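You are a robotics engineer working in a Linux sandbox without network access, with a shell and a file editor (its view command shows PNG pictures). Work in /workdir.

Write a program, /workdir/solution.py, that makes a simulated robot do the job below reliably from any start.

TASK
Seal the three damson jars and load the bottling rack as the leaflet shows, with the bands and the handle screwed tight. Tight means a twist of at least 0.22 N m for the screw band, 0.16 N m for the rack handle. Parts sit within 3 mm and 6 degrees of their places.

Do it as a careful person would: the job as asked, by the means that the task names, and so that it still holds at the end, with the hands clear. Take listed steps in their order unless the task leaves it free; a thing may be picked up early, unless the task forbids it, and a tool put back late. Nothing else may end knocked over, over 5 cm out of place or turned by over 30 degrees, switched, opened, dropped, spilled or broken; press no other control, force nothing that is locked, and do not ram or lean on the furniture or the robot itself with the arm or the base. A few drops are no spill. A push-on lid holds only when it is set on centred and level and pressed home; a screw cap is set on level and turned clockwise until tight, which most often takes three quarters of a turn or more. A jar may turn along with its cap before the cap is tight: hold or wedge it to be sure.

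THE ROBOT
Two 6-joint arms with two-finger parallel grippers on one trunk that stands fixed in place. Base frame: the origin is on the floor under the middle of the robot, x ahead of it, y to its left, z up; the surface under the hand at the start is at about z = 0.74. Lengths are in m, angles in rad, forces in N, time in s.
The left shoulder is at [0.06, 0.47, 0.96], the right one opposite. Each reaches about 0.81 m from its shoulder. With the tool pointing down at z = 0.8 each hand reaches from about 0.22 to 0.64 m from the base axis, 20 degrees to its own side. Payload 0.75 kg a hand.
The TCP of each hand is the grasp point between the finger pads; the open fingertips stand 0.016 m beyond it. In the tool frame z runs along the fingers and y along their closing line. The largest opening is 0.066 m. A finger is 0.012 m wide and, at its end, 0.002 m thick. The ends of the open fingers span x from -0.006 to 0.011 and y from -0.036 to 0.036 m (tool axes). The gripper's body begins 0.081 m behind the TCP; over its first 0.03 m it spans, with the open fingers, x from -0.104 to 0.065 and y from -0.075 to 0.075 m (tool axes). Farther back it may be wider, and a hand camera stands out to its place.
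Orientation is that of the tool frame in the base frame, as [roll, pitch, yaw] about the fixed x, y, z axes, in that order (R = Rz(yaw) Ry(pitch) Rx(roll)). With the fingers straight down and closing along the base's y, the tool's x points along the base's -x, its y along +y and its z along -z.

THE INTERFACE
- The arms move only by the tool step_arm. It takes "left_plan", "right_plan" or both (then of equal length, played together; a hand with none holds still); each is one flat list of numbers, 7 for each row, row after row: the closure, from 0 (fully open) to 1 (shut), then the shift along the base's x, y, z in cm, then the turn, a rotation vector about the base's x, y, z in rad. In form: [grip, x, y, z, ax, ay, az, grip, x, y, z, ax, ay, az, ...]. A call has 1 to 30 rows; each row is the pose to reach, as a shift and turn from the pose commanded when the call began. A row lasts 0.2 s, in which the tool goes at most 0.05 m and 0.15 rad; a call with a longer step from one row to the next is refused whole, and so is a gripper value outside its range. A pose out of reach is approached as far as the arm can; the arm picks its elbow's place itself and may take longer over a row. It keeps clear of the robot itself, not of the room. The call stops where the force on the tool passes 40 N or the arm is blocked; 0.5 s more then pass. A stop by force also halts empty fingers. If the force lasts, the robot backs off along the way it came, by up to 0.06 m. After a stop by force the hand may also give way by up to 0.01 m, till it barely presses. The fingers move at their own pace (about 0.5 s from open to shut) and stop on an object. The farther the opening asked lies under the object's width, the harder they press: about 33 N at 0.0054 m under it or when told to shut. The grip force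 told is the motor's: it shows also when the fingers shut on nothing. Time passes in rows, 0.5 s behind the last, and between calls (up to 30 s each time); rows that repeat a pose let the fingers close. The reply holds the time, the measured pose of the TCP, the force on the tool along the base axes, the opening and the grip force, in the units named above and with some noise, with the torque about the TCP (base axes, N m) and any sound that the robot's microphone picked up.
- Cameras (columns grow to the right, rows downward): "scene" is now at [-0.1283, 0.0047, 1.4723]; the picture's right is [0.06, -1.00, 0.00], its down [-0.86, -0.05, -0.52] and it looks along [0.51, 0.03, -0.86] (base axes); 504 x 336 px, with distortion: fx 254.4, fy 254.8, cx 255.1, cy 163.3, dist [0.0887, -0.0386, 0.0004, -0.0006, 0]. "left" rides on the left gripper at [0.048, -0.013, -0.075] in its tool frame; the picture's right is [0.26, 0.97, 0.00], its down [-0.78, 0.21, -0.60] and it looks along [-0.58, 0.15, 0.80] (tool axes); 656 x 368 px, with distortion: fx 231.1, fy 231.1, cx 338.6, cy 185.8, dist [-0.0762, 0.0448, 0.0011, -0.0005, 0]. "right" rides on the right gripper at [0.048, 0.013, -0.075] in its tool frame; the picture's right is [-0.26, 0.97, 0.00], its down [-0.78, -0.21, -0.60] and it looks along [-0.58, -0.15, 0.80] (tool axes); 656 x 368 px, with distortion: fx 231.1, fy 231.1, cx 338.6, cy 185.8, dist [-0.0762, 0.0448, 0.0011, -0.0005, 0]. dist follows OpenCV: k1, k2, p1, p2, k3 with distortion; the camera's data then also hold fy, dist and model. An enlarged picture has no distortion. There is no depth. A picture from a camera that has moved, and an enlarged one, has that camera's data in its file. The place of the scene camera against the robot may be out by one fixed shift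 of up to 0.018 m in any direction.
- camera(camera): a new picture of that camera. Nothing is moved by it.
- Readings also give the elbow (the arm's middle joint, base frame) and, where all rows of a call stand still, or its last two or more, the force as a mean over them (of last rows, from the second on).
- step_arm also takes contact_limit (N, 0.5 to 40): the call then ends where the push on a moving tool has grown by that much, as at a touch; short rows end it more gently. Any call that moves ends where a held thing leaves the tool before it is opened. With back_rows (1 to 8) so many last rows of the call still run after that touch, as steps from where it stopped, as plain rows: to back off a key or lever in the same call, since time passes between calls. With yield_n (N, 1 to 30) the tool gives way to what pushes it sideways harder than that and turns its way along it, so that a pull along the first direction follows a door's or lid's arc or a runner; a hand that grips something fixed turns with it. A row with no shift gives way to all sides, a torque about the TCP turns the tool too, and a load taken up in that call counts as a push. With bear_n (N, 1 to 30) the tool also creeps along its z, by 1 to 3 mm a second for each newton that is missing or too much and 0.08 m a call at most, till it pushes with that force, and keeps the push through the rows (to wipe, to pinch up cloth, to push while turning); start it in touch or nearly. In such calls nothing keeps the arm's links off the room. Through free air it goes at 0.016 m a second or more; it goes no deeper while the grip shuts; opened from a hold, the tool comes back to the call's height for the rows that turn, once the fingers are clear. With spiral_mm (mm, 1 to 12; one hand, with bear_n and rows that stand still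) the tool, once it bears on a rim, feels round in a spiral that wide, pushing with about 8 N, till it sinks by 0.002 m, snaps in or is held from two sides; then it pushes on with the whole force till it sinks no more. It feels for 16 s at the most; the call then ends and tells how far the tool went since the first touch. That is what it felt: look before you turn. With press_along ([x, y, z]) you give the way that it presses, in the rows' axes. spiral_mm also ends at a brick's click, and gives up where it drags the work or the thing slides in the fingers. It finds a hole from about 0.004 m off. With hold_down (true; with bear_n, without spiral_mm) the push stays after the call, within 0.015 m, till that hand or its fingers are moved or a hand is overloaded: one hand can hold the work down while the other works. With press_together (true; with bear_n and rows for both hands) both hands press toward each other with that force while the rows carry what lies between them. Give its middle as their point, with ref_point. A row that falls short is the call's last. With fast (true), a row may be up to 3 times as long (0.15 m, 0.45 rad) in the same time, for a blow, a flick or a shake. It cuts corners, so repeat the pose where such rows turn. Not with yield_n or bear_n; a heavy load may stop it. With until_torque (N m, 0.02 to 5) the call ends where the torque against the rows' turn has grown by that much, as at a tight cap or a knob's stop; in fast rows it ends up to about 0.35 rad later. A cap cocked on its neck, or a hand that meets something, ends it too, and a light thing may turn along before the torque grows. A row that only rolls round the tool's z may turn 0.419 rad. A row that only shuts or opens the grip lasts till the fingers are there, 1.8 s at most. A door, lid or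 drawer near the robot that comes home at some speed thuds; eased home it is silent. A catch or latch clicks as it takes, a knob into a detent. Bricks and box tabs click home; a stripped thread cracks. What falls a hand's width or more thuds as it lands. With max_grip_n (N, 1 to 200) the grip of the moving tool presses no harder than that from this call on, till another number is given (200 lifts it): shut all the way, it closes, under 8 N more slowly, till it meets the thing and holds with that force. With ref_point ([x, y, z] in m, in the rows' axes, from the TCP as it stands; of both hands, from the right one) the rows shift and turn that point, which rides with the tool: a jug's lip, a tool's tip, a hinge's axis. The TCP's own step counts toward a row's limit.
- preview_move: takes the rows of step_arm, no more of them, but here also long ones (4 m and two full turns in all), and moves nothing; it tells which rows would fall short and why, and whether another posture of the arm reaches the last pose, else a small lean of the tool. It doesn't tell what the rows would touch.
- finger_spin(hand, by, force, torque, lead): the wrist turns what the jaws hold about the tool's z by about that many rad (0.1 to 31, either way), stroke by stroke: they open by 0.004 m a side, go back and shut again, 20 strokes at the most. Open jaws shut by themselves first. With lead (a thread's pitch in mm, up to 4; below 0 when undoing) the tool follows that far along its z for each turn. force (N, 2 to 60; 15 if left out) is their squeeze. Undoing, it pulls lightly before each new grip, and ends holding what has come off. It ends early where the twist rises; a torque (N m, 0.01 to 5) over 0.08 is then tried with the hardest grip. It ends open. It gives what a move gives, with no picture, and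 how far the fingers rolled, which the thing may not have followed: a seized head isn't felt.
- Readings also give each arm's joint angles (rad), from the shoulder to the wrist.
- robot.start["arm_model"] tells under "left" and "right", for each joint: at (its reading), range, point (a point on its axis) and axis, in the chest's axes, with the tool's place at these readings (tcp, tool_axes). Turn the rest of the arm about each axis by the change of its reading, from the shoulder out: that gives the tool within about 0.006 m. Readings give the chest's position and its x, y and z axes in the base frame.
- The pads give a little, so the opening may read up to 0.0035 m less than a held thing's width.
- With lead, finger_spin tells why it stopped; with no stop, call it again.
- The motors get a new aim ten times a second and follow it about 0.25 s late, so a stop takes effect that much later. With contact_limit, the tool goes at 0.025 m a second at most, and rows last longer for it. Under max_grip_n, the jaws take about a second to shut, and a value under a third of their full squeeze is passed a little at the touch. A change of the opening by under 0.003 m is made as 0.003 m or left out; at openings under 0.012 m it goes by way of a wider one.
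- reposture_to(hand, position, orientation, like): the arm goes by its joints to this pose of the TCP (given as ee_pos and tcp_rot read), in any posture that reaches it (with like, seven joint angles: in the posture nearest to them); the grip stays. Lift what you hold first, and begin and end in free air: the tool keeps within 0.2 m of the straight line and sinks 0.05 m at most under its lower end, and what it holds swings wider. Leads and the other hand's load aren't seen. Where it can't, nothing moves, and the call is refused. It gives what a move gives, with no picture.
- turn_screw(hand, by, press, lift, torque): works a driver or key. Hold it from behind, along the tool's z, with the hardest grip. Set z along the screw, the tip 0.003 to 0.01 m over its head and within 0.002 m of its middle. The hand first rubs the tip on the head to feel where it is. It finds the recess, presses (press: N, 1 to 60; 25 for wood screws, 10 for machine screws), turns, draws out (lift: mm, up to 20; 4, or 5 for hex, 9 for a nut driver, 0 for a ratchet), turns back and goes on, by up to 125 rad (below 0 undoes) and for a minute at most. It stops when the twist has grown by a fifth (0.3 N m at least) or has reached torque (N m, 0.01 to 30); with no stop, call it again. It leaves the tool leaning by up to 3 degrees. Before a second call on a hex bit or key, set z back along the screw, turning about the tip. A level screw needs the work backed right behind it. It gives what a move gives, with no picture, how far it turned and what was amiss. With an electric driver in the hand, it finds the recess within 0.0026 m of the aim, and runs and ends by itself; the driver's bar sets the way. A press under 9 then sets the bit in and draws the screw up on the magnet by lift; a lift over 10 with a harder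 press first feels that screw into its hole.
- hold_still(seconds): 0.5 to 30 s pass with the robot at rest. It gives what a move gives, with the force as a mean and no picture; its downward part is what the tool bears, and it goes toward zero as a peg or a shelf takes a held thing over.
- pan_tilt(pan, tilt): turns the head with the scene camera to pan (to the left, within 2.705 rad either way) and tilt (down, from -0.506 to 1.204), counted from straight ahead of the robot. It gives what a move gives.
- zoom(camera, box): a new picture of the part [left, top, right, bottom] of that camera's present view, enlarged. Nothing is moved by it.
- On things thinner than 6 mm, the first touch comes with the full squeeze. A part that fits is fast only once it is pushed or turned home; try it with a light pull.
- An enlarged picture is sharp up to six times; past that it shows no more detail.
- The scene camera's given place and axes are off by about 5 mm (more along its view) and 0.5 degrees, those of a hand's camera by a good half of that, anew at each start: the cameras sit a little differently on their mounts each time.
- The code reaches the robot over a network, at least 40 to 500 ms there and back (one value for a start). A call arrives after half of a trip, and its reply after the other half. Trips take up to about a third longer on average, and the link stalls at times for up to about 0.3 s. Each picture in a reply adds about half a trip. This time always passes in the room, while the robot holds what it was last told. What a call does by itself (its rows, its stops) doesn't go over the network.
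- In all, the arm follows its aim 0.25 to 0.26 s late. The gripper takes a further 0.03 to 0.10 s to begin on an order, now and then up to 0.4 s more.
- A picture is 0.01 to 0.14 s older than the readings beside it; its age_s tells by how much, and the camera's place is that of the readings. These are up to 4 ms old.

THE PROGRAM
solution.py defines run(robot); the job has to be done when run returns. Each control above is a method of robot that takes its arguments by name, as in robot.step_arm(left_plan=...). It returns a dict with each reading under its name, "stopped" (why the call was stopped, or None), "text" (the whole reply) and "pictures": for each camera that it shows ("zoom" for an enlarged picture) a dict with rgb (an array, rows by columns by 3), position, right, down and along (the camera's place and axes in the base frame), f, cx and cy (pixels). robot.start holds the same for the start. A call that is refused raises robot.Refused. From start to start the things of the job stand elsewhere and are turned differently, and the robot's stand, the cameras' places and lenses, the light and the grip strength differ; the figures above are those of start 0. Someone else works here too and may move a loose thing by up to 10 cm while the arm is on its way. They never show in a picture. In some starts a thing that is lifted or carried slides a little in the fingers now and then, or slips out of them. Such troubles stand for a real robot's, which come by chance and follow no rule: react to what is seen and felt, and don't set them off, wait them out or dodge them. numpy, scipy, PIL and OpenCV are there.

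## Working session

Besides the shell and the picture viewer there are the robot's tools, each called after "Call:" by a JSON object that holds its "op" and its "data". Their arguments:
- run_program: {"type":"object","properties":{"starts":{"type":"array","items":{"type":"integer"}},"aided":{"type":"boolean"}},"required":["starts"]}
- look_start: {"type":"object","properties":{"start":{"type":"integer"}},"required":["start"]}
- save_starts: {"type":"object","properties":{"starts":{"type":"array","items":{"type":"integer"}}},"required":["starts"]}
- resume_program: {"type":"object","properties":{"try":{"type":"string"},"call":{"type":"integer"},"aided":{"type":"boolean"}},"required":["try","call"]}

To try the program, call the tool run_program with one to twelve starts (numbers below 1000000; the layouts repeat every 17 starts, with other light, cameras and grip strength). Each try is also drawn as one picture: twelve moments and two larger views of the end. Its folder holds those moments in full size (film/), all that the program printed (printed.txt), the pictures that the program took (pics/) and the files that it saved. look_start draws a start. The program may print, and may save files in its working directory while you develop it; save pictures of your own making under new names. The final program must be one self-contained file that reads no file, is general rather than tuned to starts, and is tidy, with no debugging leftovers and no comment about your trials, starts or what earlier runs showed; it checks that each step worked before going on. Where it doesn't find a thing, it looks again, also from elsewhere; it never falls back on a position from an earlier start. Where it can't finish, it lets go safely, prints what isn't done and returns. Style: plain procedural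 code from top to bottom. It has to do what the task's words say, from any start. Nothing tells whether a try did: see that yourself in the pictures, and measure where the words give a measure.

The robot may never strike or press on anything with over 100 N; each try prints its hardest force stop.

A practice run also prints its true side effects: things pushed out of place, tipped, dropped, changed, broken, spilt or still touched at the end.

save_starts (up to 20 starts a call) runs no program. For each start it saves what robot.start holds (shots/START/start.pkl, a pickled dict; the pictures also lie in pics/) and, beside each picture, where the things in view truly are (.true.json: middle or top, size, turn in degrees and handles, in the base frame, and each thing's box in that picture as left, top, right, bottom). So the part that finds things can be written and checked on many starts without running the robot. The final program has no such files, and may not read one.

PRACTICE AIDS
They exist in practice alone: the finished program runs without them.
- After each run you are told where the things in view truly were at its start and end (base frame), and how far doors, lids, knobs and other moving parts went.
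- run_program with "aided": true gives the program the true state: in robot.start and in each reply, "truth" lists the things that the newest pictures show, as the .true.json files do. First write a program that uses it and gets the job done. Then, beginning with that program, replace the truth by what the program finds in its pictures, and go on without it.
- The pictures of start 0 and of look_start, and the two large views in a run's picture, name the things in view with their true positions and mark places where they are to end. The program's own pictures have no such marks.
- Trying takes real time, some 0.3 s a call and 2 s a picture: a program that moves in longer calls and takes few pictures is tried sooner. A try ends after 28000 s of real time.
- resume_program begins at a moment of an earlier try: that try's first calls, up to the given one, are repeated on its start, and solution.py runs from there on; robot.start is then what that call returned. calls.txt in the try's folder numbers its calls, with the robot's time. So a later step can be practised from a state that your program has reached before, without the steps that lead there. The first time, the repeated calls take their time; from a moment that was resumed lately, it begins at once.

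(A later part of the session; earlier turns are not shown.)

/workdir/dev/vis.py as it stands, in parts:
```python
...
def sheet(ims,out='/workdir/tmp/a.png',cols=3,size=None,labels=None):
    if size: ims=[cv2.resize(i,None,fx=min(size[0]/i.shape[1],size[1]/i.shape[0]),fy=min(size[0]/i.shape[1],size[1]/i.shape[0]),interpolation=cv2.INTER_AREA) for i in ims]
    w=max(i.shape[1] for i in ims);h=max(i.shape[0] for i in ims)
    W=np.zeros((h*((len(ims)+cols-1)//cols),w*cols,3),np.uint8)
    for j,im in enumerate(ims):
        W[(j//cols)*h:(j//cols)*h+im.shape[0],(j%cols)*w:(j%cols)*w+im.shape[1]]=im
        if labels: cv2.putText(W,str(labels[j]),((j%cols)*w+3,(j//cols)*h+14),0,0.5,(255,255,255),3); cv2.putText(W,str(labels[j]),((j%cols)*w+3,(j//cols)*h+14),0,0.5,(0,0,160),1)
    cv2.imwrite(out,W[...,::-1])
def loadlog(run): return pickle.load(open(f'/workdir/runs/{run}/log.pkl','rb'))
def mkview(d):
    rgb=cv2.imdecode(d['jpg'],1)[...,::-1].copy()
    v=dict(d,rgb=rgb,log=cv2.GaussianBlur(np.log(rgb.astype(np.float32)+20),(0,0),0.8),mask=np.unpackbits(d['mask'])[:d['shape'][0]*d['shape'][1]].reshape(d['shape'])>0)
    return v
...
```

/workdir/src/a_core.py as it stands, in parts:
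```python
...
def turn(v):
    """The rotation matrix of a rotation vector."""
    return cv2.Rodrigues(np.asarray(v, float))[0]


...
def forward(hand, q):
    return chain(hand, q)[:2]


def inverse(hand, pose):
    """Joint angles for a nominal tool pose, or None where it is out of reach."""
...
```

Call:
{"op": "run_program", "data": {"starts": [35,42], "aided": true}}

```text
start 35: the program ran to its end; ended at 135 s after 53 calls; force stops 0; side effects: damson jar2 is still touched; picture: runs/011_start35/film.png
truly, at the start (base frame, m): bottling rack middle [0.444, -0.022, 0.757], turned -94.0 degrees; damson jar middle [0.405, 0.176, 0.786], turned -22.0 degrees; rubber ring middle [0.461, -0.271, 0.759], turned -80.0 degrees; glass lid middle [0.365, -0.521, 0.745], turned 113.0 degrees; damson jar middle [0.618, -0.049, 0.786], turned 34.0 degrees; rubber ring middle [0.475, -0.355, 0.759], turned -81.0 degrees; glass lid middle [0.32, -0.217, 0.745], turned 130.0 degrees; damson jar middle [0.504, 0.227, 0.786], turned -133.0 degrees; rubber ring middle [0.491, -0.437, 0.759], turned -77.0 degrees; glass lid middle [0.326, -0.366, 0.745], turned 92.0 degrees; bottling thermometer middle [0.374, -0.378, 0.752], turned -57.0 degrees; screw band middle [0.301, 0.446, 0.751], turned -70.0 degrees; screw band middle [0.374, 0.282, 0.751], turned 77.0 degrees; screw band middle [0.606, 0.241, 0.751], turned 137.0 degrees; rack handle middle [0.57, -0.43, 0.756], turned 35.0 degrees; ring rest middle [0.475, -0.355, 0.749], turned -80.0 degrees
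truly, at the end (base frame, m): bottling rack middle [0.443, -0.021, 0.757], turned -94.0 degrees; damson jar middle [0.405, 0.176, 0.786], turned -22.0 degrees; rubber ring middle [0.461, -0.271, 0.759], turned -80.0 degrees; glass lid middle [0.365, -0.521, 0.745], turned 113.0 degrees; damson jar middle [0.577, -0.055, 0.806], turned 47.0 degrees; rubber ring middle [0.475, -0.355, 0.759], turned -81.0 degrees; glass lid middle [0.32, -0.217, 0.745], turned 130.0 degrees; damson jar middle [0.504, 0.227, 0.786], turned -133.0 degrees; rubber ring middle [0.491, -0.437, 0.759], turned -77.0 degrees; glass lid middle [0.326, -0.366, 0.745], turned 92.0 degrees; bottling thermometer middle [0.374, -0.378, 0.752], turned -57.0 degrees; screw band middle [0.301, 0.446, 0.751], turned -70.0 degrees; screw band middle [0.374, 0.282, 0.751], turned 77.0 degrees; screw band middle [0.606, 0.241, 0.751], turned 137.0 degrees; rack handle middle [0.57, -0.43, 0.756], turned 35.0 degrees; leaflet middle [0.825, 0.008, 0.873], turned -86.0 degrees
[22]   solve [0.6 0.5 0.5 0.4 0.6 0.2 0.3] [444.  -15.2 740. ]
[39]   solve [0.6 0.5 0.5 0.4 0.6 0.2 0.3 0.4 0.4 0.5 0.5 0.2 0.4 0.2] [440.2 -16.  740. ]
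[40] PLAN jar right 35.0 1.36
[43]   fit v14 jar good 0.58 n 716 motion [ 0.5  1.1  0.5  7.4 -4.9  0. ] at [614.7 -41.9 786.5]
[45]   fit v15 jar good 0.62 n 727 motion [-0.2  0.1  0.2  1.2 -0.9  0. ] at [614.6 -41.8 786.7]
[51] gripped jar width 0.0524 force 33.0 off [ 1.1  0.2 -0. ] moved [-0.1  0.4  0.3]
[53] STOPPED step_arm stopped in row 9 (right hand): the arm was blocked; the commanded pose is now the measured one
Traceback (most recent call last):
  File "solution.py", line 1168, in run
    try: f(robot)
         ~^^^^^^^
  File "solution.py", line 1222, in run
    jar = do("jar", rack, lambda: (rack["pose"][0] + rack["pose"][1] @ CUPS[cup] + 0.004 * UP, EYE), [rack])
  File "solution.py", line 1183, in do
    look_over(hand, tool, base, kind); say("width", ARM[hand]["width"], "grip", part["grip"][0] * 1e3, part["grip"][1][:, 2])
    ~~~~~~~~~^^^^^^^^^^^^^^^^^^^^^^^^
  File "solution.py", line 1105, in look_over
    travel(hand, q)
    ~~~~~~^^^^^^^^^
  File "solution.py", line 759, in travel
    drive(hand, best[1])
    ~~~~~^^^^^^^^^^^^^^^
  File "solution.py", line 558, in drive
    reply = send(hand, aims + [aims[-1], aim_for(hand, at, 0, push)], **options)
  File "solution.py", line 532, in send
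    raise RuntimeError(f"the {hand} arm was stopped: {reply['stopped'] or 'out of reach'}")
RuntimeError: the right arm was stopped: stopped in row 9 (right hand): the arm was blocked; the commanded pose is now the measured one

[53] real time 99 cpu 11 pictures 16

start 42: the program ran to its end; ended at 202 s after 78 calls; force stops 0; side effects: jar seal1 is still touched; picture: runs/011_start42/film.png
truly, at the start (base frame, m): bottling rack middle [0.373, -0.029, 0.757], turned -96.0 degrees; damson jar middle [0.578, 0.202, 0.786], turned 71.0 degrees; rubber ring middle [0.509, -0.22, 0.759], turned -90.0 degrees; glass lid middle [0.386, -0.336, 0.745], turned 178.0 degrees; damson jar middle [0.371, 0.208, 0.786], turned -15.0 degrees; rubber ring middle [0.509, -0.305, 0.759], turned -90.0 degrees; glass lid middle [0.284, -0.206, 0.745], turned -162.0 degrees; damson jar middle [0.644, 0.058, 0.786], turned 86.0 degrees; rubber ring middle [0.51, -0.39, 0.759], turned -90.0 degrees; glass lid middle [0.705, -0.368, 0.745], turned -108.0 degrees; bottling thermometer middle [0.382, -0.315, 0.758], turned 20.0 degrees; screw band middle [0.337, 0.332, 0.751], turned 166.0 degrees; screw band middle [0.516, 0.328, 0.751], turned -114.0 degrees; screw band middle [0.48, 0.23, 0.751], turned -50.0 degrees; rack handle middle [0.535, 0.087, 0.756], turned -109.0 degrees; ring rest middle [0.509, -0.305, 0.749], turned -90.0 degrees
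truly, at the end (base frame, m): bottling rack middle [0.373, -0.029, 0.757], turned -96.0 degrees; damson jar middle [0.578, 0.202, 0.786], turned 71.0 degrees; rubber ring middle [0.353, -0.053, 0.869], turned -120.0 degrees; glass lid middle [0.386, -0.336, 0.745], turned 178.0 degrees; damson jar middle [0.334, -0.082, 0.79], turned -60.0 degrees; rubber ring middle [0.509, -0.305, 0.759], turned -90.0 degrees; glass lid middle [0.284, -0.206, 0.745], turned -162.0 degrees; damson jar middle [0.644, 0.058, 0.786], turned 86.0 degrees; rubber ring middle [0.51, -0.39, 0.759], turned -90.0 degrees; glass lid middle [0.705, -0.368, 0.745], turned -108.0 degrees; bottling thermometer middle [0.382, -0.315, 0.758], turned 20.0 degrees; screw band middle [0.337, 0.332, 0.751], turned 166.0 degrees; screw band middle [0.516, 0.328, 0.751], turned -114.0 degrees; screw band middle [0.48, 0.23, 0.751], turned -50.0 degrees; rack handle middle [0.535, 0.087, 0.756], turned -109.0 degrees; ring rest middle [0.509, -0.305, 0.749], turned -90.0 degrees
[23]   solve [0.5 0.3 0.8 0.4 0.5 0.8 0.2] [379.4 -24.7 740. ]
[41]   solve [0.5 0.3 0.8 0.4 0.5 0.8 0.2 0.5 0.3 0.6 0.7 0.5 0.7 0.7] [377.3 -26.8 740. ]
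[43] PLAN jar left 12.0 0.5
[46]   fit v14 jar good 0.56 n 602 motion [-0.4 -0.8  0.9 -5.1  4.6 -0. ] at [374.9 209.4 786.9]
[48]   fit v15 jar good 0.44 n 631 motion [-0.4  0.   0.4  1.9 -0.  -0. ] at [374.5 209.4 787.2]
[50] gripped jar width 0.0514 force 33.2 off [0.2 0.2 0.3] moved [-0.3 -0.2  0.2]
[53]   fit v16 jar good 0.58 n 481 motion [  1.    0.   -0.1  -6.  -15.4   0.1] at [339.7 -82.2 843.4]
[53]   fit v16 rack good 0.82 n 440 motion [ 0.2  0.4  0.6  0.1 -1.3  1.8] at [377.5 -26.4 757.6]
[53] width 0.0514 grip [17.3  1.3 86.9] [-0.2 -0.  -1. ]
[60] insert (0, 0) [ 0.2 -0.2 24.8] [ 0.2  0.1 19. ] [ 0.7 -1.8  0.2] pushed [ 0.8 -1.6  0.1] [2.34, -5.96, 2.68]
[61] truth ([335.0, -83.0, 791.0], -60.0, 1) ([335.0, -83.0, 791.0], -60.0, 1)
[65]   fit v18 jar good 0.57 n 516 motion [-1.2 -0.4 -1.1 -4.3 -4.8  0.1] at [338.8 -81.6 789.6]
[65] after [ 0.1 -1.6 -0.9] [-0.  0.  1.] ([334.0, -82.0, 790.0], -60.0, 0) ([334.0, -82.0, 790.0], -60.0, 0)
[65] PLAN ring right 0.0 0.67
[69]   fit v19 ring good 1.00 n 242 motion [-0.3  0.8  0.4 12.3 -1.5  0.2] at [ 513.  -217.   759.4]
[71]   fit v20 ring good 1.00 n 346 motion [ 0.1 -0.2  0.1 -4.5  3.5  0.3] at [ 513.1 -217.2  759.5]
[75] gripped ring width 0.0294 force 2.4 off [ 0.1 -0.2 -0.1] moved [-0.4  0.2 -0.5]
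[78]   fit v21 ring good 0.13 n 158 motion [-0.8  1.5 -1.7 29.7 10.7  0.2] at [356.4 -49.6 867.9]
Traceback (most recent call last):
  File "solution.py", line 1168, in run
    try: f(robot)
         ~^^^^^^^
  File "solution.py", line 1225, in run
    ring = do("ring", jar, on(0.084), [jar])
  File "solution.py", line 1183, in do
    look_over(hand, tool, base, kind); say("width", ARM[hand]["width"], "grip", part["grip"][0] * 1e3, part["grip"][1][:, 2])
    ~~~~~~~~~^^^^^^^^^^^^^^^^^^^^^^^^
  File "solution.py", line 1108, in look_over
    check_grip(hand, view)
    ~~~~~~~~~~^^^^^^^^^^^^
  File "solution.py", line 1078, in check_grip
    raise RuntimeError(f"the {part['kind']} is not in the fingers as it was")
RuntimeError: the ring is not in the fingers as it was

[78] real time 182 cpu 12 pictures 22
```

```bash
cd /workdir && python3 - <<'E'
exec(open('dev/vis.py').read())
np.set_printoptions(precision=3)
L=loadlog('011_start35')
for l in L['log'][-4:]:
    print(l['n'],l['name'],{k:v for k,v in l['args'].items() if 'plan' not in k}); print(l['r'])
    print(l['arm']['right'])
p=np.array(L['log'][-1]['args']['right_plan']).reshape(-1,7); print(p)
L=loadlog('011_start42')
ims=[mkview(d)['rgb'] for d in L['views'][16:22]]
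sheet(ims,cols=2)
E
```

```text
50 step_arm {}
{'stopped': None, 't': 128.8, 'left_ee_pos': [0.3339, 0.4682, 1.0658], 'left_tcp_rot': [3.14, 0.002, -3.14], 'left_wrist_force': [1.2, 0.0, -0.3], 'left_wrist_torque': [0.01, 0.0, 0.02], 'left_gripper_width': 0.066, 'left_grasp_force': 0.0, 'left_joint angles': [0.009, -0.283, 0.0, 1.85, -0.002, 1.571, 0.009], 'left_elbow': [0.034, 0.4701, 1.265], 'right_ee_pos': [0.6142, -0.0417, 0.8281], 'right_tcp_rot': [-3.032, 0.635, -2.428], 'right_wrist_force': [6.8, 5.5, -0.5], 'right_wrist_torque': [0.0, 0.1, -0.03], 'right_gripper_width': 0.066, 'right_grasp_force': 0.0, 'right_joint angles': [0.684, 1.051, 0.0, 0.752, -0.143, 0.707, 0.084], 'right_elbow': [0.285, -0.2868, 1.0569], "right joints allow a turn about the tool's z of": [2.967, -3.142], 'chest position': [-0.0001, -0.0001, 0.9599], 'chest axes': [[1.0, 0.0, 0.0], [0.0, 1.0, 0.0], [0.0, 0.0, 1.0]], 'head pan, tilt': [0.082, 0.902], 'truth': [{'name': 'bottling rack', 'centre': [0.444, -0.022, 0.757], 'size': [0.21, 0.21, 0.034], 'yaw': -94.0, 'tilt': 0, 'foot_top_z': [0.74, 0.774]}, {'name': 'damson jar', 'centre': [0.405, 0.176, 0.786], 'size': [0.06, 0.06, 0.092], 'yaw': -22.0, 'tilt': 0, 'foot_top_z': [0.74, 0.832]}, {'name': 'rubber ring', 'centre': [0.461, -0.271, 0.759], 'size': [0.052, 0.052, 0.003], 'yaw': -80.0, 'tilt': 0, 'foot_top_z': [0.758, 0.761]}, {'name': 'glass lid', 'centre': [0.365, -0.521, 0.745], 'size': [0.052, 0.052, 0.01], 'yaw': 113.0, 'tilt': 0, 'foot_top_z': [0.74, 0.75]}, {'name': 'damson jar', 'centre': [0.618, -0.049, 0.786], 'size': [0.06, 0.06, 0.092], 'yaw': 34.0, 'tilt': 0, 'foot_top_z': [0.74, 0.832]}, {'name': 'rubber ring', 'centre': [0.475, -0.355, 0.759], 'size': [0.052, 0.052, 0.003], 'yaw': -81.0, 'tilt': 0, 'foot_top_z': [0.758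, 0.761]}, {'name': 'glass lid', 'centre': [0.32, -0.217, 0.745], 'size': [0.052, 0.052, 0.01], 'yaw': 130.0, 'tilt': 0, 'foot_top_z': [0.74, 0.75]}, {'name': 'damson jar', 'centre': [0.504, 0.227, 0.786], 'size': [0.06, 0.06, 0.092], 'yaw': -133.0, 'tilt': 0, 'foot_top_z': [0.74, 0.832]}, {'name': 'rubber ring', 'centre': [0.491, -0.437, 0.759], 'size': [0.052, 0.052, 0.003], 'yaw': -77.0, 'tilt': 0, 'foot_top_z': [0.758, 0.761]}, {'name': 'glass lid', 'centre': [0.326, -0.366, 0.745], 'size': [0.052, 0.052, 0.01], 'yaw': 92.0, 'tilt': 0, 'foot_top_z': [0.74, 0.75]}, {'name': 'bottling thermometer', 'centre': [0.374, -0.378, 0.752], 'size': [0.042, 0.042, 0.098], 'yaw': -57.0, 'tilt': 78, 'foot_top_z': [0.713, 0.792]}, {'name': 'screw band', 'centre': [0.301, 0.446, 0.751], 'size': [0.06, 0.06, 0.023], 'yaw': -70.0, 'tilt': 0, 'foot_top_z': [0.74, 0.763]}, {'name': 'screw band', 'centre': [0.374, 0.282, 0.751], 'size': [0.06, 0.06, 0.023], 'yaw': 77.0, 'tilt': 0, 'foot_top_z': [0.74, 0.763]}, {'name': 'screw band', 'centre': [0.606, 0.241, 0.751], 'size': [0.06, 0.06, 0.023], 'yaw': 137.0, 'tilt': 0, 'foot_top_z': [0.74, 0.763]}, {'name': 'rack handle', 'centre': [0.57, -0.43, 0.756], 'size': [0.034, 0.034, 0.135], 'yaw': 35.0, 'tilt': 88, 'foot_top_z': [0.731, 0.781]}, {'name': 'leaflet', 'centre': [0.825, 0.008, 0.873], 'size': [0.42, 0.193, 0.265], 'yaw': -86.0, 'tilt': 0, 'foot_top_z': [0.74, 1.005]}]}
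{'q': array([ 0.684,  1.051,  0.753, -0.142,  0.705,  0.085]), 'aim': array([ 0.684,  1.015,  0.745, -0.138,  0.714,  0.084]), 'sag': array([ 0.   ,  0.004, -0.004,  0.001, -0.002, -0.002]), 'band': array([-0.   , -0.001, -0.002, -0.001, -0.001, -0.001])}
51 step_arm {'max_grip_n': 200}
{'stopped': None, 't': 130.6, 'left_ee_pos': [0.3339, 0.4682, 1.0659], 'left_tcp_rot': [3.14, 0.002, -3.14], 'left_wrist_force': [0.3, 0.1, 0.0], 'left_mean force': [0.4, 0.05, -0.05], 'left_wrist_torque': [0.0, 0.01, 0.04], 'left_gripper_width': 0.066, 'left_grasp_force': 0.1, 'left_joint angles': [0.009, -0.283, 0.0, 1.85, -0.002, 1.571, 0.009], 'left_elbow': [0.034, 0.4701, 1.265], 'right_ee_pos': [0.6141, -0.0413, 0.8284], 'right_tcp_rot': [-3.031, 0.635, -2.43], 'right_wrist_force': [-1.0, -0.4, 0.9], 'right_mean force': [1.82, 1.36, 0.0], 'right_wrist_torque': [0.16, -0.05, -0.02], 'right_gripper_width': 0.0524, 'right_grasp_force': 33.0, 'right_joint angles': [0.686, 1.051, 0.0, 0.752, -0.145, 0.707, 0.087], 'right_elbow': [0.285, -0.2868, 1.0569], "right joints allow a turn about the tool's z of": [2.967, -3.142], 'chest position': [-0.0001, -0.0001, 0.9599], 'chest axes': [[1.0, 0.0, 0.0], [0.0, 1.0, 0.0], [0.0, 0.0, 1.0]], 'head pan, tilt': [0.082, 0.902], 'truth': [{'name': 'bottling rack', 'centre': [0.444, -0.022, 0.757], 'size': [0.21, 0.21, 0.034], 'yaw': -94.0, 'tilt': 0, 'foot_top_z': [0.74, 0.774]}, {'name': 'damson jar', 'centre': [0.405, 0.176, 0.786], 'size': [0.06, 0.06, 0.092], 'yaw': -22.0, 'tilt': 0, 'foot_top_z': [0.74, 0.832]}, {'name': 'rubber ring', 'centre': [0.461, -0.271, 0.759], 'size': [0.052, 0.052, 0.003], 'yaw': -80.0, 'tilt': 0, 'foot_top_z': [0.758, 0.761]}, {'name': 'glass lid', 'centre': [0.365, -0.521, 0.745], 'size': [0.052, 0.052, 0.01], 'yaw':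 113.0, 'tilt': 0, 'foot_top_z': [0.74, 0.75]}, {'name': 'damson jar', 'centre': [0.618, -0.05, 0.786], 'size': [0.06, 0.06, 0.092], 'yaw': 34.0, 'tilt': 0, 'foot_top_z': [0.74, 0.833]}, {'name': 'rubber ring', 'centre': [0.475, -0.355, 0.759], 'size': [0.052, 0.052, 0.003], 'yaw': -81.0, 'tilt': 0, 'foot_top_z': [0.758, 0.761]}, {'name': 'glass lid', 'centre': [0.32, -0.217, 0.745], 'size': [0.052, 0.052, 0.01], 'yaw': 130.0, 'tilt': 0, 'foot_top_z': [0.74, 0.75]}, {'name': 'damson jar', 'centre': [0.504, 0.227, 0.786], 'size': [0.06, 0.06, 0.092], 'yaw': -133.0, 'tilt': 0, 'foot_top_z': [0.74, 0.832]}, {'name': 'rubber ring', 'centre': [0.491, -0.437, 0.759], 'size': [0.052, 0.052, 0.003], 'yaw': -77.0, 'tilt': 0, 'foot_top_z': [0.758, 0.761]}, {'name': 'glass lid', 'centre': [0.326, -0.366, 0.745], 'size': [0.052, 0.052, 0.01], 'yaw': 92.0, 'tilt': 0, 'foot_top_z': [0.74, 0.75]}, {'name': 'bottling thermometer', 'centre': [0.374, -0.378, 0.752], 'size': [0.042, 0.042, 0.098], 'yaw': -57.0, 'tilt': 78, 'foot_top_z': [0.713, 0.792]}, {'name': 'screw band', 'centre': [0.301, 0.446, 0.751], 'size': [0.06, 0.06, 0.023], 'yaw': -70.0, 'tilt': 0, 'foot_top_z': [0.74, 0.763]}, {'name': 'screw band', 'centre': [0.374, 0.282, 0.751], 'size': [0.06, 0.06, 0.023], 'yaw': 77.0, 'tilt': 0, 'foot_top_z': [0.74, 0.763]}, {'name': 'screw band', 'centre': [0.606, 0.241, 0.751], 'size': [0.06, 0.06, 0.023], 'yaw': 137.0, 'tilt': 0, 'foot_top_z': [0.74, 0.763]}, {'name': 'rack handle', 'centre': [0.57, -0.43, 0.756], 'size': [0.034, 0.034, 0.135], 'yaw': 35.0, 'tilt': 88, 'foot_top_z': [0.731, 0.781]}, {'name': 'leaflet', 'centre': [0.825, 0.008, 0.873], 'size': [0.42, 0.193, 0.265], 'yaw': -86.0, 'tilt': 0, 'foot_top_z': [0.74, 1.005]}]}
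{'q': array([ 0.686,  1.052,  0.75 , -0.147,  0.707,  0.091]), 'aim': array([ 0.684,  1.017,  0.747, -0.14 ,  0.706,  0.085]), 'sag': array([ 0.   ,  0.004, -0.003,  0.001, -0.002, -0.002]), 'band': array([-0.   , -0.001, -0.002, -0.001, -0.001, -0.001])}
52 step_arm {}
{'stopped': None, 't': 132.8, 'left_ee_pos': [0.3339, 0.4682, 1.0659], 'left_tcp_rot': [3.14, 0.002, -3.14], 'left_wrist_force': [0.1, 0.3, -0.1], 'left_wrist_torque': [-0.01, 0.02, -0.02], 'left_gripper_width': 0.066, 'left_grasp_force': 0.1, 'left_joint angles': [0.009, -0.283, 0.0, 1.85, -0.002, 1.571, 0.009], 'left_elbow': [0.034, 0.4701, 1.265], 'right_ee_pos': [0.6155, -0.0435, 0.8617], 'right_tcp_rot': [-3.028, 0.635, -2.433], 'right_wrist_force': [8.6, 6.7, -2.9], 'right_wrist_torque': [-0.08, 0.11, -0.05], 'right_gripper_width': 0.0524, 'right_grasp_force': 32.8, 'right_joint angles': [0.682, 1.011, 0.0, 0.721, -0.141, 0.78, 0.08], 'right_elbow': [0.2821, -0.29, 1.0691], "right joints allow a turn about the tool's z of": [2.967, -3.142], 'chest position': [-0.0001, -0.0001, 0.9599], 'chest axes': [[1.0, 0.0, -0.0001], [0.0, 1.0, 0.0], [0.0001, 0.0, 1.0]], 'head pan, tilt': [0.082, 0.902], 'truth': [{'name': 'bottling rack', 'centre': [0.444, -0.022, 0.757], 'size': [0.21, 0.21, 0.034], 'yaw': -94.0, 'tilt': 0, 'foot_top_z': [0.74, 0.774]}, {'name': 'damson jar', 'centre': [0.405, 0.176, 0.786], 'size': [0.06, 0.06, 0.092], 'yaw': -22.0, 'tilt': 0, 'foot_top_z': [0.74, 0.832]}, {'name': 'rubber ring', 'centre': [0.461, -0.271, 0.759], 'size': [0.052, 0.052, 0.003], 'yaw': -80.0, 'tilt': 0, 'foot_top_z': [0.758, 0.761]}, {'name': 'glass lid', 'centre': [0.365, -0.521, 0.745], 'size': [0.052, 0.052, 0.01], 'yaw': 113.0, 'tilt': 0, 'foot_top_z': [0.74, 0.75]}, {'name': 'damson jar', 'centre': [0.619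, -0.051, 0.819], 'size': [0.06, 0.06, 0.092], 'yaw': 34.0, 'tilt': 0, 'foot_top_z': [0.773, 0.866]}, {'name': 'rubber ring', 'centre': [0.475, -0.355, 0.759], 'size': [0.052, 0.052, 0.003], 'yaw': -81.0, 'tilt': 0, 'foot_top_z': [0.758, 0.761]}, {'name': 'glass lid', 'centre': [0.32, -0.217, 0.745], 'size': [0.052, 0.052, 0.01], 'yaw': 130.0, 'tilt': 0, 'foot_top_z': [0.74, 0.75]}, {'name': 'damson jar', 'centre': [0.504, 0.227, 0.786], 'size': [0.06, 0.06, 0.092], 'yaw': -133.0, 'tilt': 0, 'foot_top_z': [0.74, 0.832]}, {'name': 'rubber ring', 'centre': [0.491, -0.437, 0.759], 'size': [0.052, 0.052, 0.003], 'yaw': -77.0, 'tilt': 0, 'foot_top_z': [0.758, 0.761]}, {'name': 'glass lid', 'centre': [0.326, -0.366, 0.745], 'size': [0.052, 0.052, 0.01], 'yaw': 92.0, 'tilt': 0, 'foot_top_z': [0.74, 0.75]}, {'name': 'bottling thermometer', 'centre': [0.374, -0.378, 0.752], 'size': [0.042, 0.042, 0.098], 'yaw': -57.0, 'tilt': 78, 'foot_top_z': [0.713, 0.792]}, {'name': 'screw band', 'centre': [0.301, 0.446, 0.751], 'size': [0.06, 0.06, 0.023], 'yaw': -70.0, 'tilt': 0, 'foot_top_z': [0.74, 0.763]}, {'name': 'screw band', 'centre': [0.374, 0.282, 0.751], 'size': [0.06, 0.06, 0.023], 'yaw': 77.0, 'tilt': 0, 'foot_top_z': [0.74, 0.763]}, {'name': 'screw band', 'centre': [0.606, 0.241, 0.751], 'size': [0.06, 0.06, 0.023], 'yaw': 137.0, 'tilt': 0, 'foot_top_z': [0.74, 0.763]}, {'name': 'rack handle', 'centre': [0.57, -0.43, 0.756], 'size': [0.034, 0.034, 0.135], 'yaw': 35.0, 'tilt': 88, 'foot_top_z': [0.731, 0.781]}, {'name': 'leaflet', 'centre': [0.825, 0.008, 0.873], 'size': [0.42, 0.193, 0.265], 'yaw': -86.0, 'tilt': 0, 'foot_top_z': [0.74, 1.005]}]}
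{'q': array([ 0.683,  1.01 ,  0.721, -0.14 ,  0.778,  0.079]), 'aim': array([ 0.684,  1.017,  0.747, -0.14 ,  0.706,  0.085]), 'sag': array([ 0.   ,  0.004, -0.003,  0.001, -0.002, -0.002]), 'band': array([-0.   , -0.001, -0.002, -0.001, -0.001, -0.001])}
53 step_arm {}
{'stopped': 'stopped in row 9 (right hand): the arm was blocked; the commanded pose is now the measured one', 't': 135.2, 'left_ee_pos': [0.3339, 0.4682, 1.0659], 'left_tcp_rot': [3.14, 0.002, -3.14], 'left_wrist_force': [2.0, 0.3, 1.4], 'left_wrist_torque': [0.0, 0.08, -0.01], 'left_gripper_width': 0.066, 'left_grasp_force': 0.1, 'left_joint angles': [0.009, -0.283, 0.0, 1.85, -0.002, 1.571, 0.009], 'left_elbow': [0.034, 0.4701, 1.265], 'right_ee_pos': [0.5765, -0.0458, 0.8468], 'right_tcp_rot': [-3.056, 0.504, -2.218], 'right_wrist_force': [-6.6, -6.5, -2.4], 'right_wrist_torque': [0.1, -0.06, -0.03], 'right_gripper_width': 0.0516, 'right_grasp_force': 30.3, 'right_joint angles': [0.677, 0.948, 0.0, 0.845, 0.047, 0.843, -0.246], 'right_elbow': [0.2769, -0.2958, 1.0868], "right joints allow a turn about the tool's z of": [3.316, -2.793], 'chest position': [-0.0, -0.0001, 0.9599], 'chest axes': [[1.0, 0.0, -0.0001], [0.0, 1.0, 0.0], [0.0001, 0.0, 1.0]], 'head pan, tilt': [0.082, 0.902], 'stops so far': 1, 'stopped in row 9 (right hand)': 'the arm was blocked; the commanded pose is now the measured one', 'truth': [{'name': 'bottling rack', 'centre': [0.443, -0.021, 0.757], 'size': [0.21, 0.21, 0.034], 'yaw': -94.0, 'tilt': 0, 'foot_top_z': [0.74, 0.774]}, {'name': 'damson jar', 'centre': [0.405, 0.176, 0.786], 'size': [0.06, 0.06, 0.092], 'yaw': -22.0, 'tilt': 0, 'foot_top_z': [0.74, 0.832]}, {'name': 'rubber ring', 'centre': [0.461, -0.271, 0.759], 'size': [0.052, 0.052, 0.003], 'yaw': -80.0, 'tilt': 0, 'foot_top_z':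 [0.758, 0.761]}, {'name': 'glass lid', 'centre': [0.365, -0.521, 0.745], 'size': [0.052, 0.052, 0.01], 'yaw': 113.0, 'tilt': 0, 'foot_top_z': [0.74, 0.75]}, {'name': 'damson jar', 'centre': [0.576, -0.055, 0.806], 'size': [0.06, 0.06, 0.092], 'yaw': 47.0, 'tilt': 4, 'foot_top_z': [0.757, 0.854]}, {'name': 'rubber ring', 'centre': [0.475, -0.355, 0.759], 'size': [0.052, 0.052, 0.003], 'yaw': -81.0, 'tilt': 0, 'foot_top_z': [0.758, 0.761]}, {'name': 'glass lid', 'centre': [0.32, -0.217, 0.745], 'size': [0.052, 0.052, 0.01], 'yaw': 130.0, 'tilt': 0, 'foot_top_z': [0.74, 0.75]}, {'name': 'damson jar', 'centre': [0.504, 0.227, 0.786], 'size': [0.06, 0.06, 0.092], 'yaw': -133.0, 'tilt': 0, 'foot_top_z': [0.74, 0.832]}, {'name': 'rubber ring', 'centre': [0.491, -0.437, 0.759], 'size': [0.052, 0.052, 0.003], 'yaw': -77.0, 'tilt': 0, 'foot_top_z': [0.758, 0.761]}, {'name': 'glass lid', 'centre': [0.326, -0.366, 0.745], 'size': [0.052, 0.052, 0.01], 'yaw': 92.0, 'tilt': 0, 'foot_top_z': [0.74, 0.75]}, {'name': 'bottling thermometer', 'centre': [0.374, -0.378, 0.752], 'size': [0.042, 0.042, 0.098], 'yaw': -57.0, 'tilt': 78, 'foot_top_z': [0.713, 0.792]}, {'name': 'screw band', 'centre': [0.301, 0.446, 0.751], 'size': [0.06, 0.06, 0.023], 'yaw': -70.0, 'tilt': 0, 'foot_top_z': [0.74, 0.763]}, {'name': 'screw band', 'centre': [0.374, 0.282, 0.751], 'size': [0.06, 0.06, 0.023], 'yaw': 77.0, 'tilt': 0, 'foot_top_z': [0.74, 0.763]}, {'name': 'screw band', 'centre': [0.606, 0.241, 0.751], 'size': [0.06, 0.06, 0.023], 'yaw': 137.0, 'tilt': 0, 'foot_top_z': [0.74, 0.763]}, {'name': 'rack handle', 'centre': [0.57, -0.43, 0.756], 'size': [0.034, 0.034, 0.135], 'yaw': 35.0, 'tilt': 88, 'foot_top_z': [0.731, 0.781]}, {'name': 'leaflet', 'centre': [0.825, 0.008, 0.873], 'size': [0.42, 0.193, 0.265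], 'yaw': -86.0, 'tilt': 0, 'foot_top_z': [0.74, 1.005]}]}
{'q': array([ 0.677,  0.947,  0.845,  0.046,  0.841, -0.246]), 'aim': array([ 0.685,  0.965,  0.7  , -0.145,  0.785,  0.083]), 'sag': array([ 0.   ,  0.005, -0.001,  0.   , -0.004, -0.002]), 'band': array([-0.   , -0.001, -0.001, -0.001,  0.   , -0.001])}
[[  1.      0.106  -0.238  -1.666  -0.01    0.012  -0.001]
 [  1.      0.198  -0.292   0.336  -0.016   0.024  -0.007]
 [  1.      0.269  -0.277   3.139  -0.001   0.006  -0.009]
 [  1.      0.237  -0.339   5.939   0.014  -0.012  -0.011]
 [  1.     -0.104  -0.395   8.22    0.014  -0.025  -0.011]
 [  1.     -1.379  -0.283   7.072   0.001  -0.005   0.085]
 [  1.     -2.768  -0.065   6.543  -0.008  -0.002   0.184]
 [  1.     -4.202   0.106   6.066  -0.017   0.001   0.284]
 [  1.     -5.679   0.238   5.643  -0.027   0.004   0.385]
 [  1.     -7.333   0.271   5.173  -0.04    0.015   0.49 ]
 [  1.     -8.894   0.343   4.875  -0.049   0.019   0.594]
 [  1.    -10.504   0.406   4.643  -0.057   0.022   0.698]
 [  1.    -12.079   0.383   4.477  -0.066   0.025   0.801]
 [  1.    -13.875   0.533   4.38   -0.074   0.027   0.909]
 [  1.    -15.515   0.489   4.349  -0.082   0.029   1.012]
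 [  1.    -17.159   0.419   4.383  -0.089   0.03    1.113]
 [  1.    -18.802   0.322   4.48   -0.097   0.031   1.213]
 [  1.    -20.438   0.2     4.636  -0.104   0.032   1.311]
 [  1.    -22.063   0.054   4.851  -0.11    0.032   1.405]
 [  1.    -23.668  -0.123   5.114  -0.118   0.032   1.498]
 [  1.    -23.571  -0.046   2.88   -0.117   0.051   1.497]
 [  1.    -23.54   -0.043   0.638  -0.118   0.07    1.496]
 [  1.    -23.439  -0.225  -1.703  -0.118   0.071   1.495]
 [  1.    -23.439  -0.225  -1.703  -0.118   0.071   1.495]
 [  1.    -23.308  -0.005  -0.398  -0.12    0.045   1.498]]
```

View /workdir/tmp/a.png

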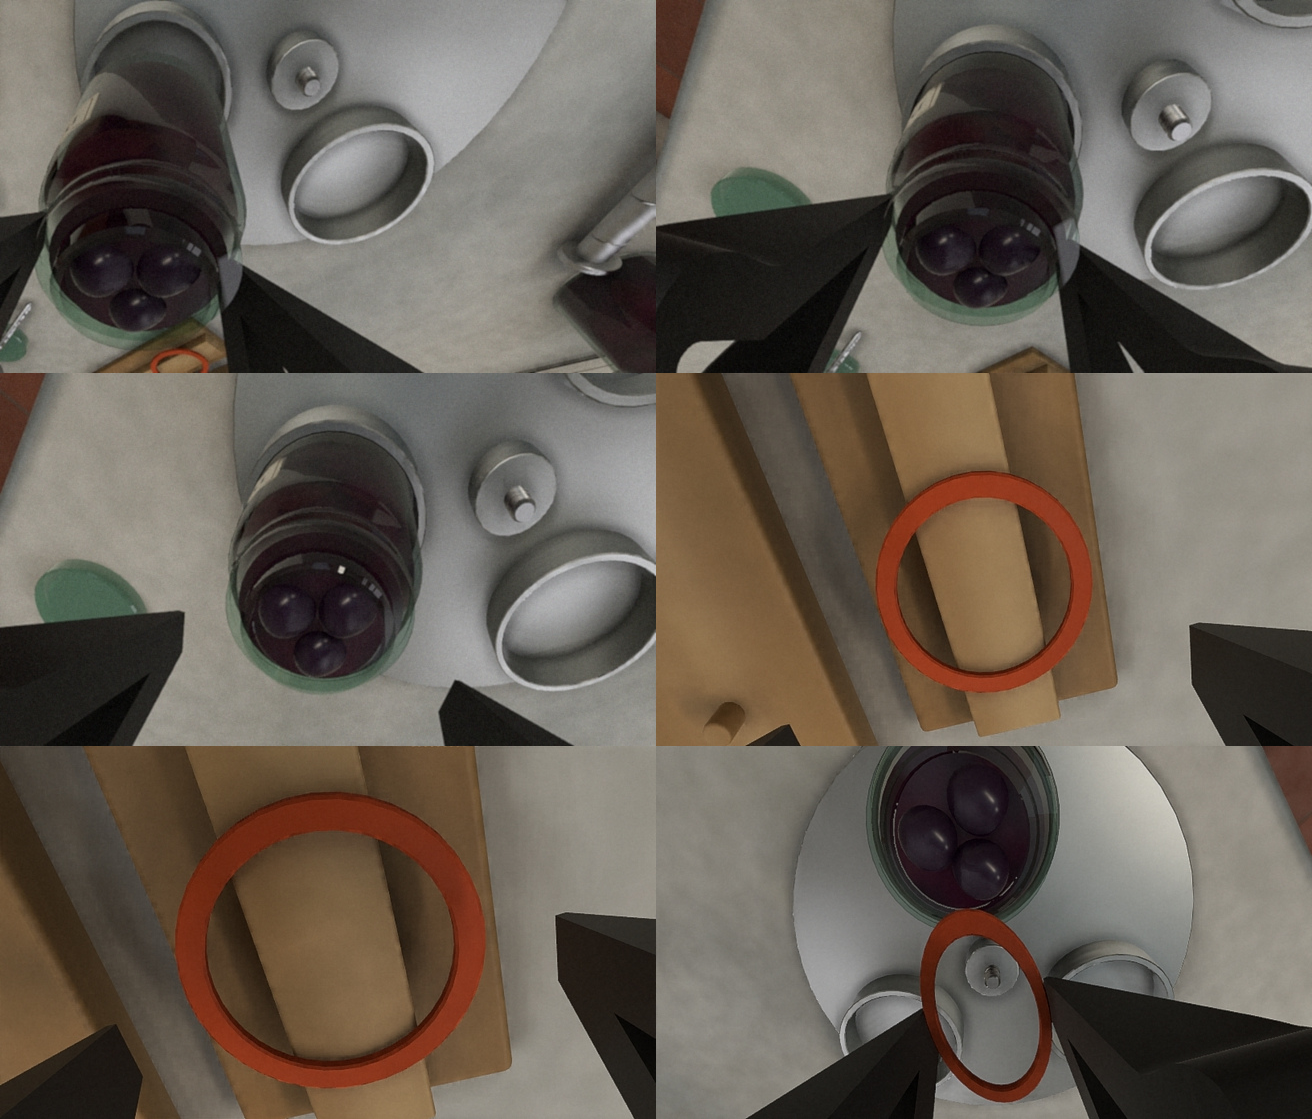

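View /workdir/runs/011_start35/film.png

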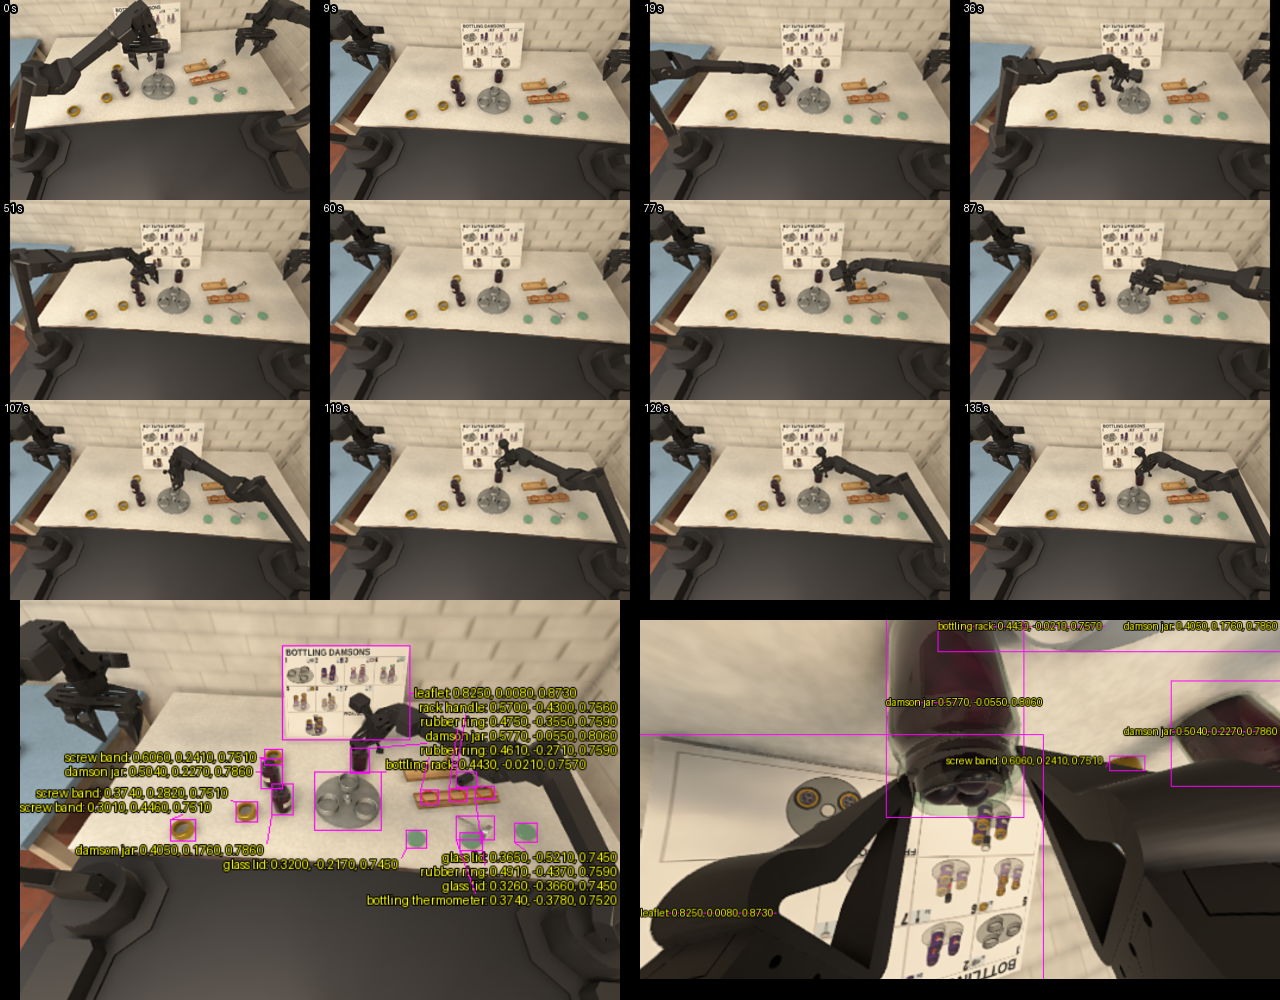

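```bash
cd /workdir && python3 - <<'E'
exec(open('dev/vis.py').read())
np.set_printoptions(precision=3)
L=loadlog('011_start35')
for k in (-2,-1):
    l=L['log'][k]; p=np.array(l['args']['right_plan']).reshape(-1,7); s=forward('right',l['arm']['right']['aim'])
    for r in p[:12]:
        pose=(s[0]+r[1:4]/100,turn(r[4:])@s[1]); print(pose[0],inverse('right',pose))
    print('meas',l['r']['right_ee_pos'],l['arm']['right']['q'])
L=loadlog('011_start42')
for l in L['log'][48:60]:
    a=l['arm']['left']; print(l['n'],l['name'],a['q'],l['r'].get('left_wrist_force'),l['r'].get('left_mean force'))
E
tail -5 runs/011_start35/calls.txt; ls runs/011_start35 runs/011_start35/film
```

```text
[ 0.622 -0.035  0.876] [ 0.685  0.993  0.738 -0.15   0.698  0.091]
[ 0.623 -0.035  0.883] [ 0.685  0.985  0.734 -0.149  0.705  0.09 ]
[ 0.623 -0.035  0.888] [ 0.685  0.978  0.731 -0.148  0.715  0.089]
[ 0.622 -0.036  0.895] [ 0.685  0.969  0.725 -0.147  0.73   0.087]
[ 0.622 -0.036  0.905] [ 0.685  0.957  0.714 -0.145  0.752  0.085]
[ 0.621 -0.037  0.92 ] [ 0.685  0.942  0.693 -0.143  0.788  0.081]
[ 0.621 -0.037  0.92 ] [ 0.685  0.942  0.693 -0.143  0.788  0.081]
[ 0.62  -0.038  0.901] [ 0.685  0.965  0.7   -0.145  0.785  0.083]
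meas [0.6155, -0.0435, 0.8617] [ 0.683  1.01   0.721 -0.14   0.778  0.079]
[ 0.621 -0.041  0.885] [ 0.681  0.987  0.706 -0.144  0.771  0.08 ]
[ 0.622 -0.041  0.905] [ 0.68   0.993  0.623 -0.133  0.862  0.07 ]
[ 0.623 -0.041  0.933] [ 0.68   0.965  0.592 -0.131  0.897  0.067]
[ 0.622 -0.042  0.961] [ 0.68   0.938  0.562 -0.129  0.931  0.064]
[ 0.619 -0.042  0.984] [ 0.685  0.916  0.533 -0.137  0.973  0.061]
[ 0.606 -0.041  0.972] [ 0.678  0.852  0.681 -0.056  0.902 -0.058]
[ 0.592 -0.039  0.967] [ 0.675  0.798  0.797  0.023  0.846 -0.189]
[ 0.578 -0.037  0.962] [ 0.673  0.756  0.888  0.108  0.813 -0.331]
[ 0.563 -0.036  0.958] [ 0.67   0.721  0.961  0.195  0.798 -0.478]
[ 0.547 -0.036  0.953] [ 0.668  0.693  1.021  0.278  0.809 -0.625]
[ 0.531 -0.035  0.95 ] [ 0.666  0.669  1.07   0.354  0.824 -0.767]
[ 0.515 -0.034  0.948] [ 0.666  0.648  1.11   0.42   0.852 -0.9  ]
meas [0.5765, -0.0458, 0.8468] [ 0.677  0.947  0.845  0.046  0.841 -0.246]
49 step_arm [ 0.727  0.323  1.989 -0.123  0.662  0.579] [1.0, 0.5, -1.8] None
50 step_arm [ 0.728  0.323  1.988 -0.121  0.665  0.577] [-0.3, 0.7, 0.5] [0.82, -0.27, -0.12]
51 step_arm [ 0.729  0.241  1.95  -0.102  0.779  0.549] [0.8, -0.1, -2.8] None
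52 step_arm [1.101 0.948 0.646 0.019 1.347 0.059] [2.3, -6.5, -2.3] None
53 zoom [1.101 0.948 0.646 0.019 1.347 0.059] None None
54 step_arm [1.097 0.965 0.691 0.024 1.299 0.053] [0.7, -0.6, -3.6] None
55 step_arm [1.097 0.971 0.693 0.022 1.293 0.068] [2.7, -3.9, -3.0] None
56 step_arm [1.098 0.972 0.697 0.026 1.287 0.053] [-0.3, 0.3, -3.4] None
57 step_arm [1.097 0.971 0.698 0.026 1.288 0.046] [-3.3, 6.3, -4.3] None
58 step_arm [1.098 0.976 0.707 0.025 1.276 0.053] [-3.9, 6.5, -4.2] None
59 step_arm [1.098 0.989 0.747 0.026 1.214 0.056] [2.4, -6.1, -2.3] None
60 step_arm [1.098 0.988 0.748 0.024 1.213 0.055] [2.9, -4.7, 2.3] [2.34, -5.96, 2.68]
49 127.5 s step_arm
50 128.8 s step_arm
51 130.6 s step_arm
52 132.8 s step_arm
53 135.2 s step_arm
runs/011_start35:
calls.txt
film
film.png
log.pkl
pics
printed.txt
solution.py

runs/011_start35/film:
00_0s.png
01_9s.png
02_19s.png
03_36s.png
04_51s.png
05_60s.png
06_77s.png
07_87s.png
08_107s.png
09_119s.png
10_126s.png
11_135s.png
```

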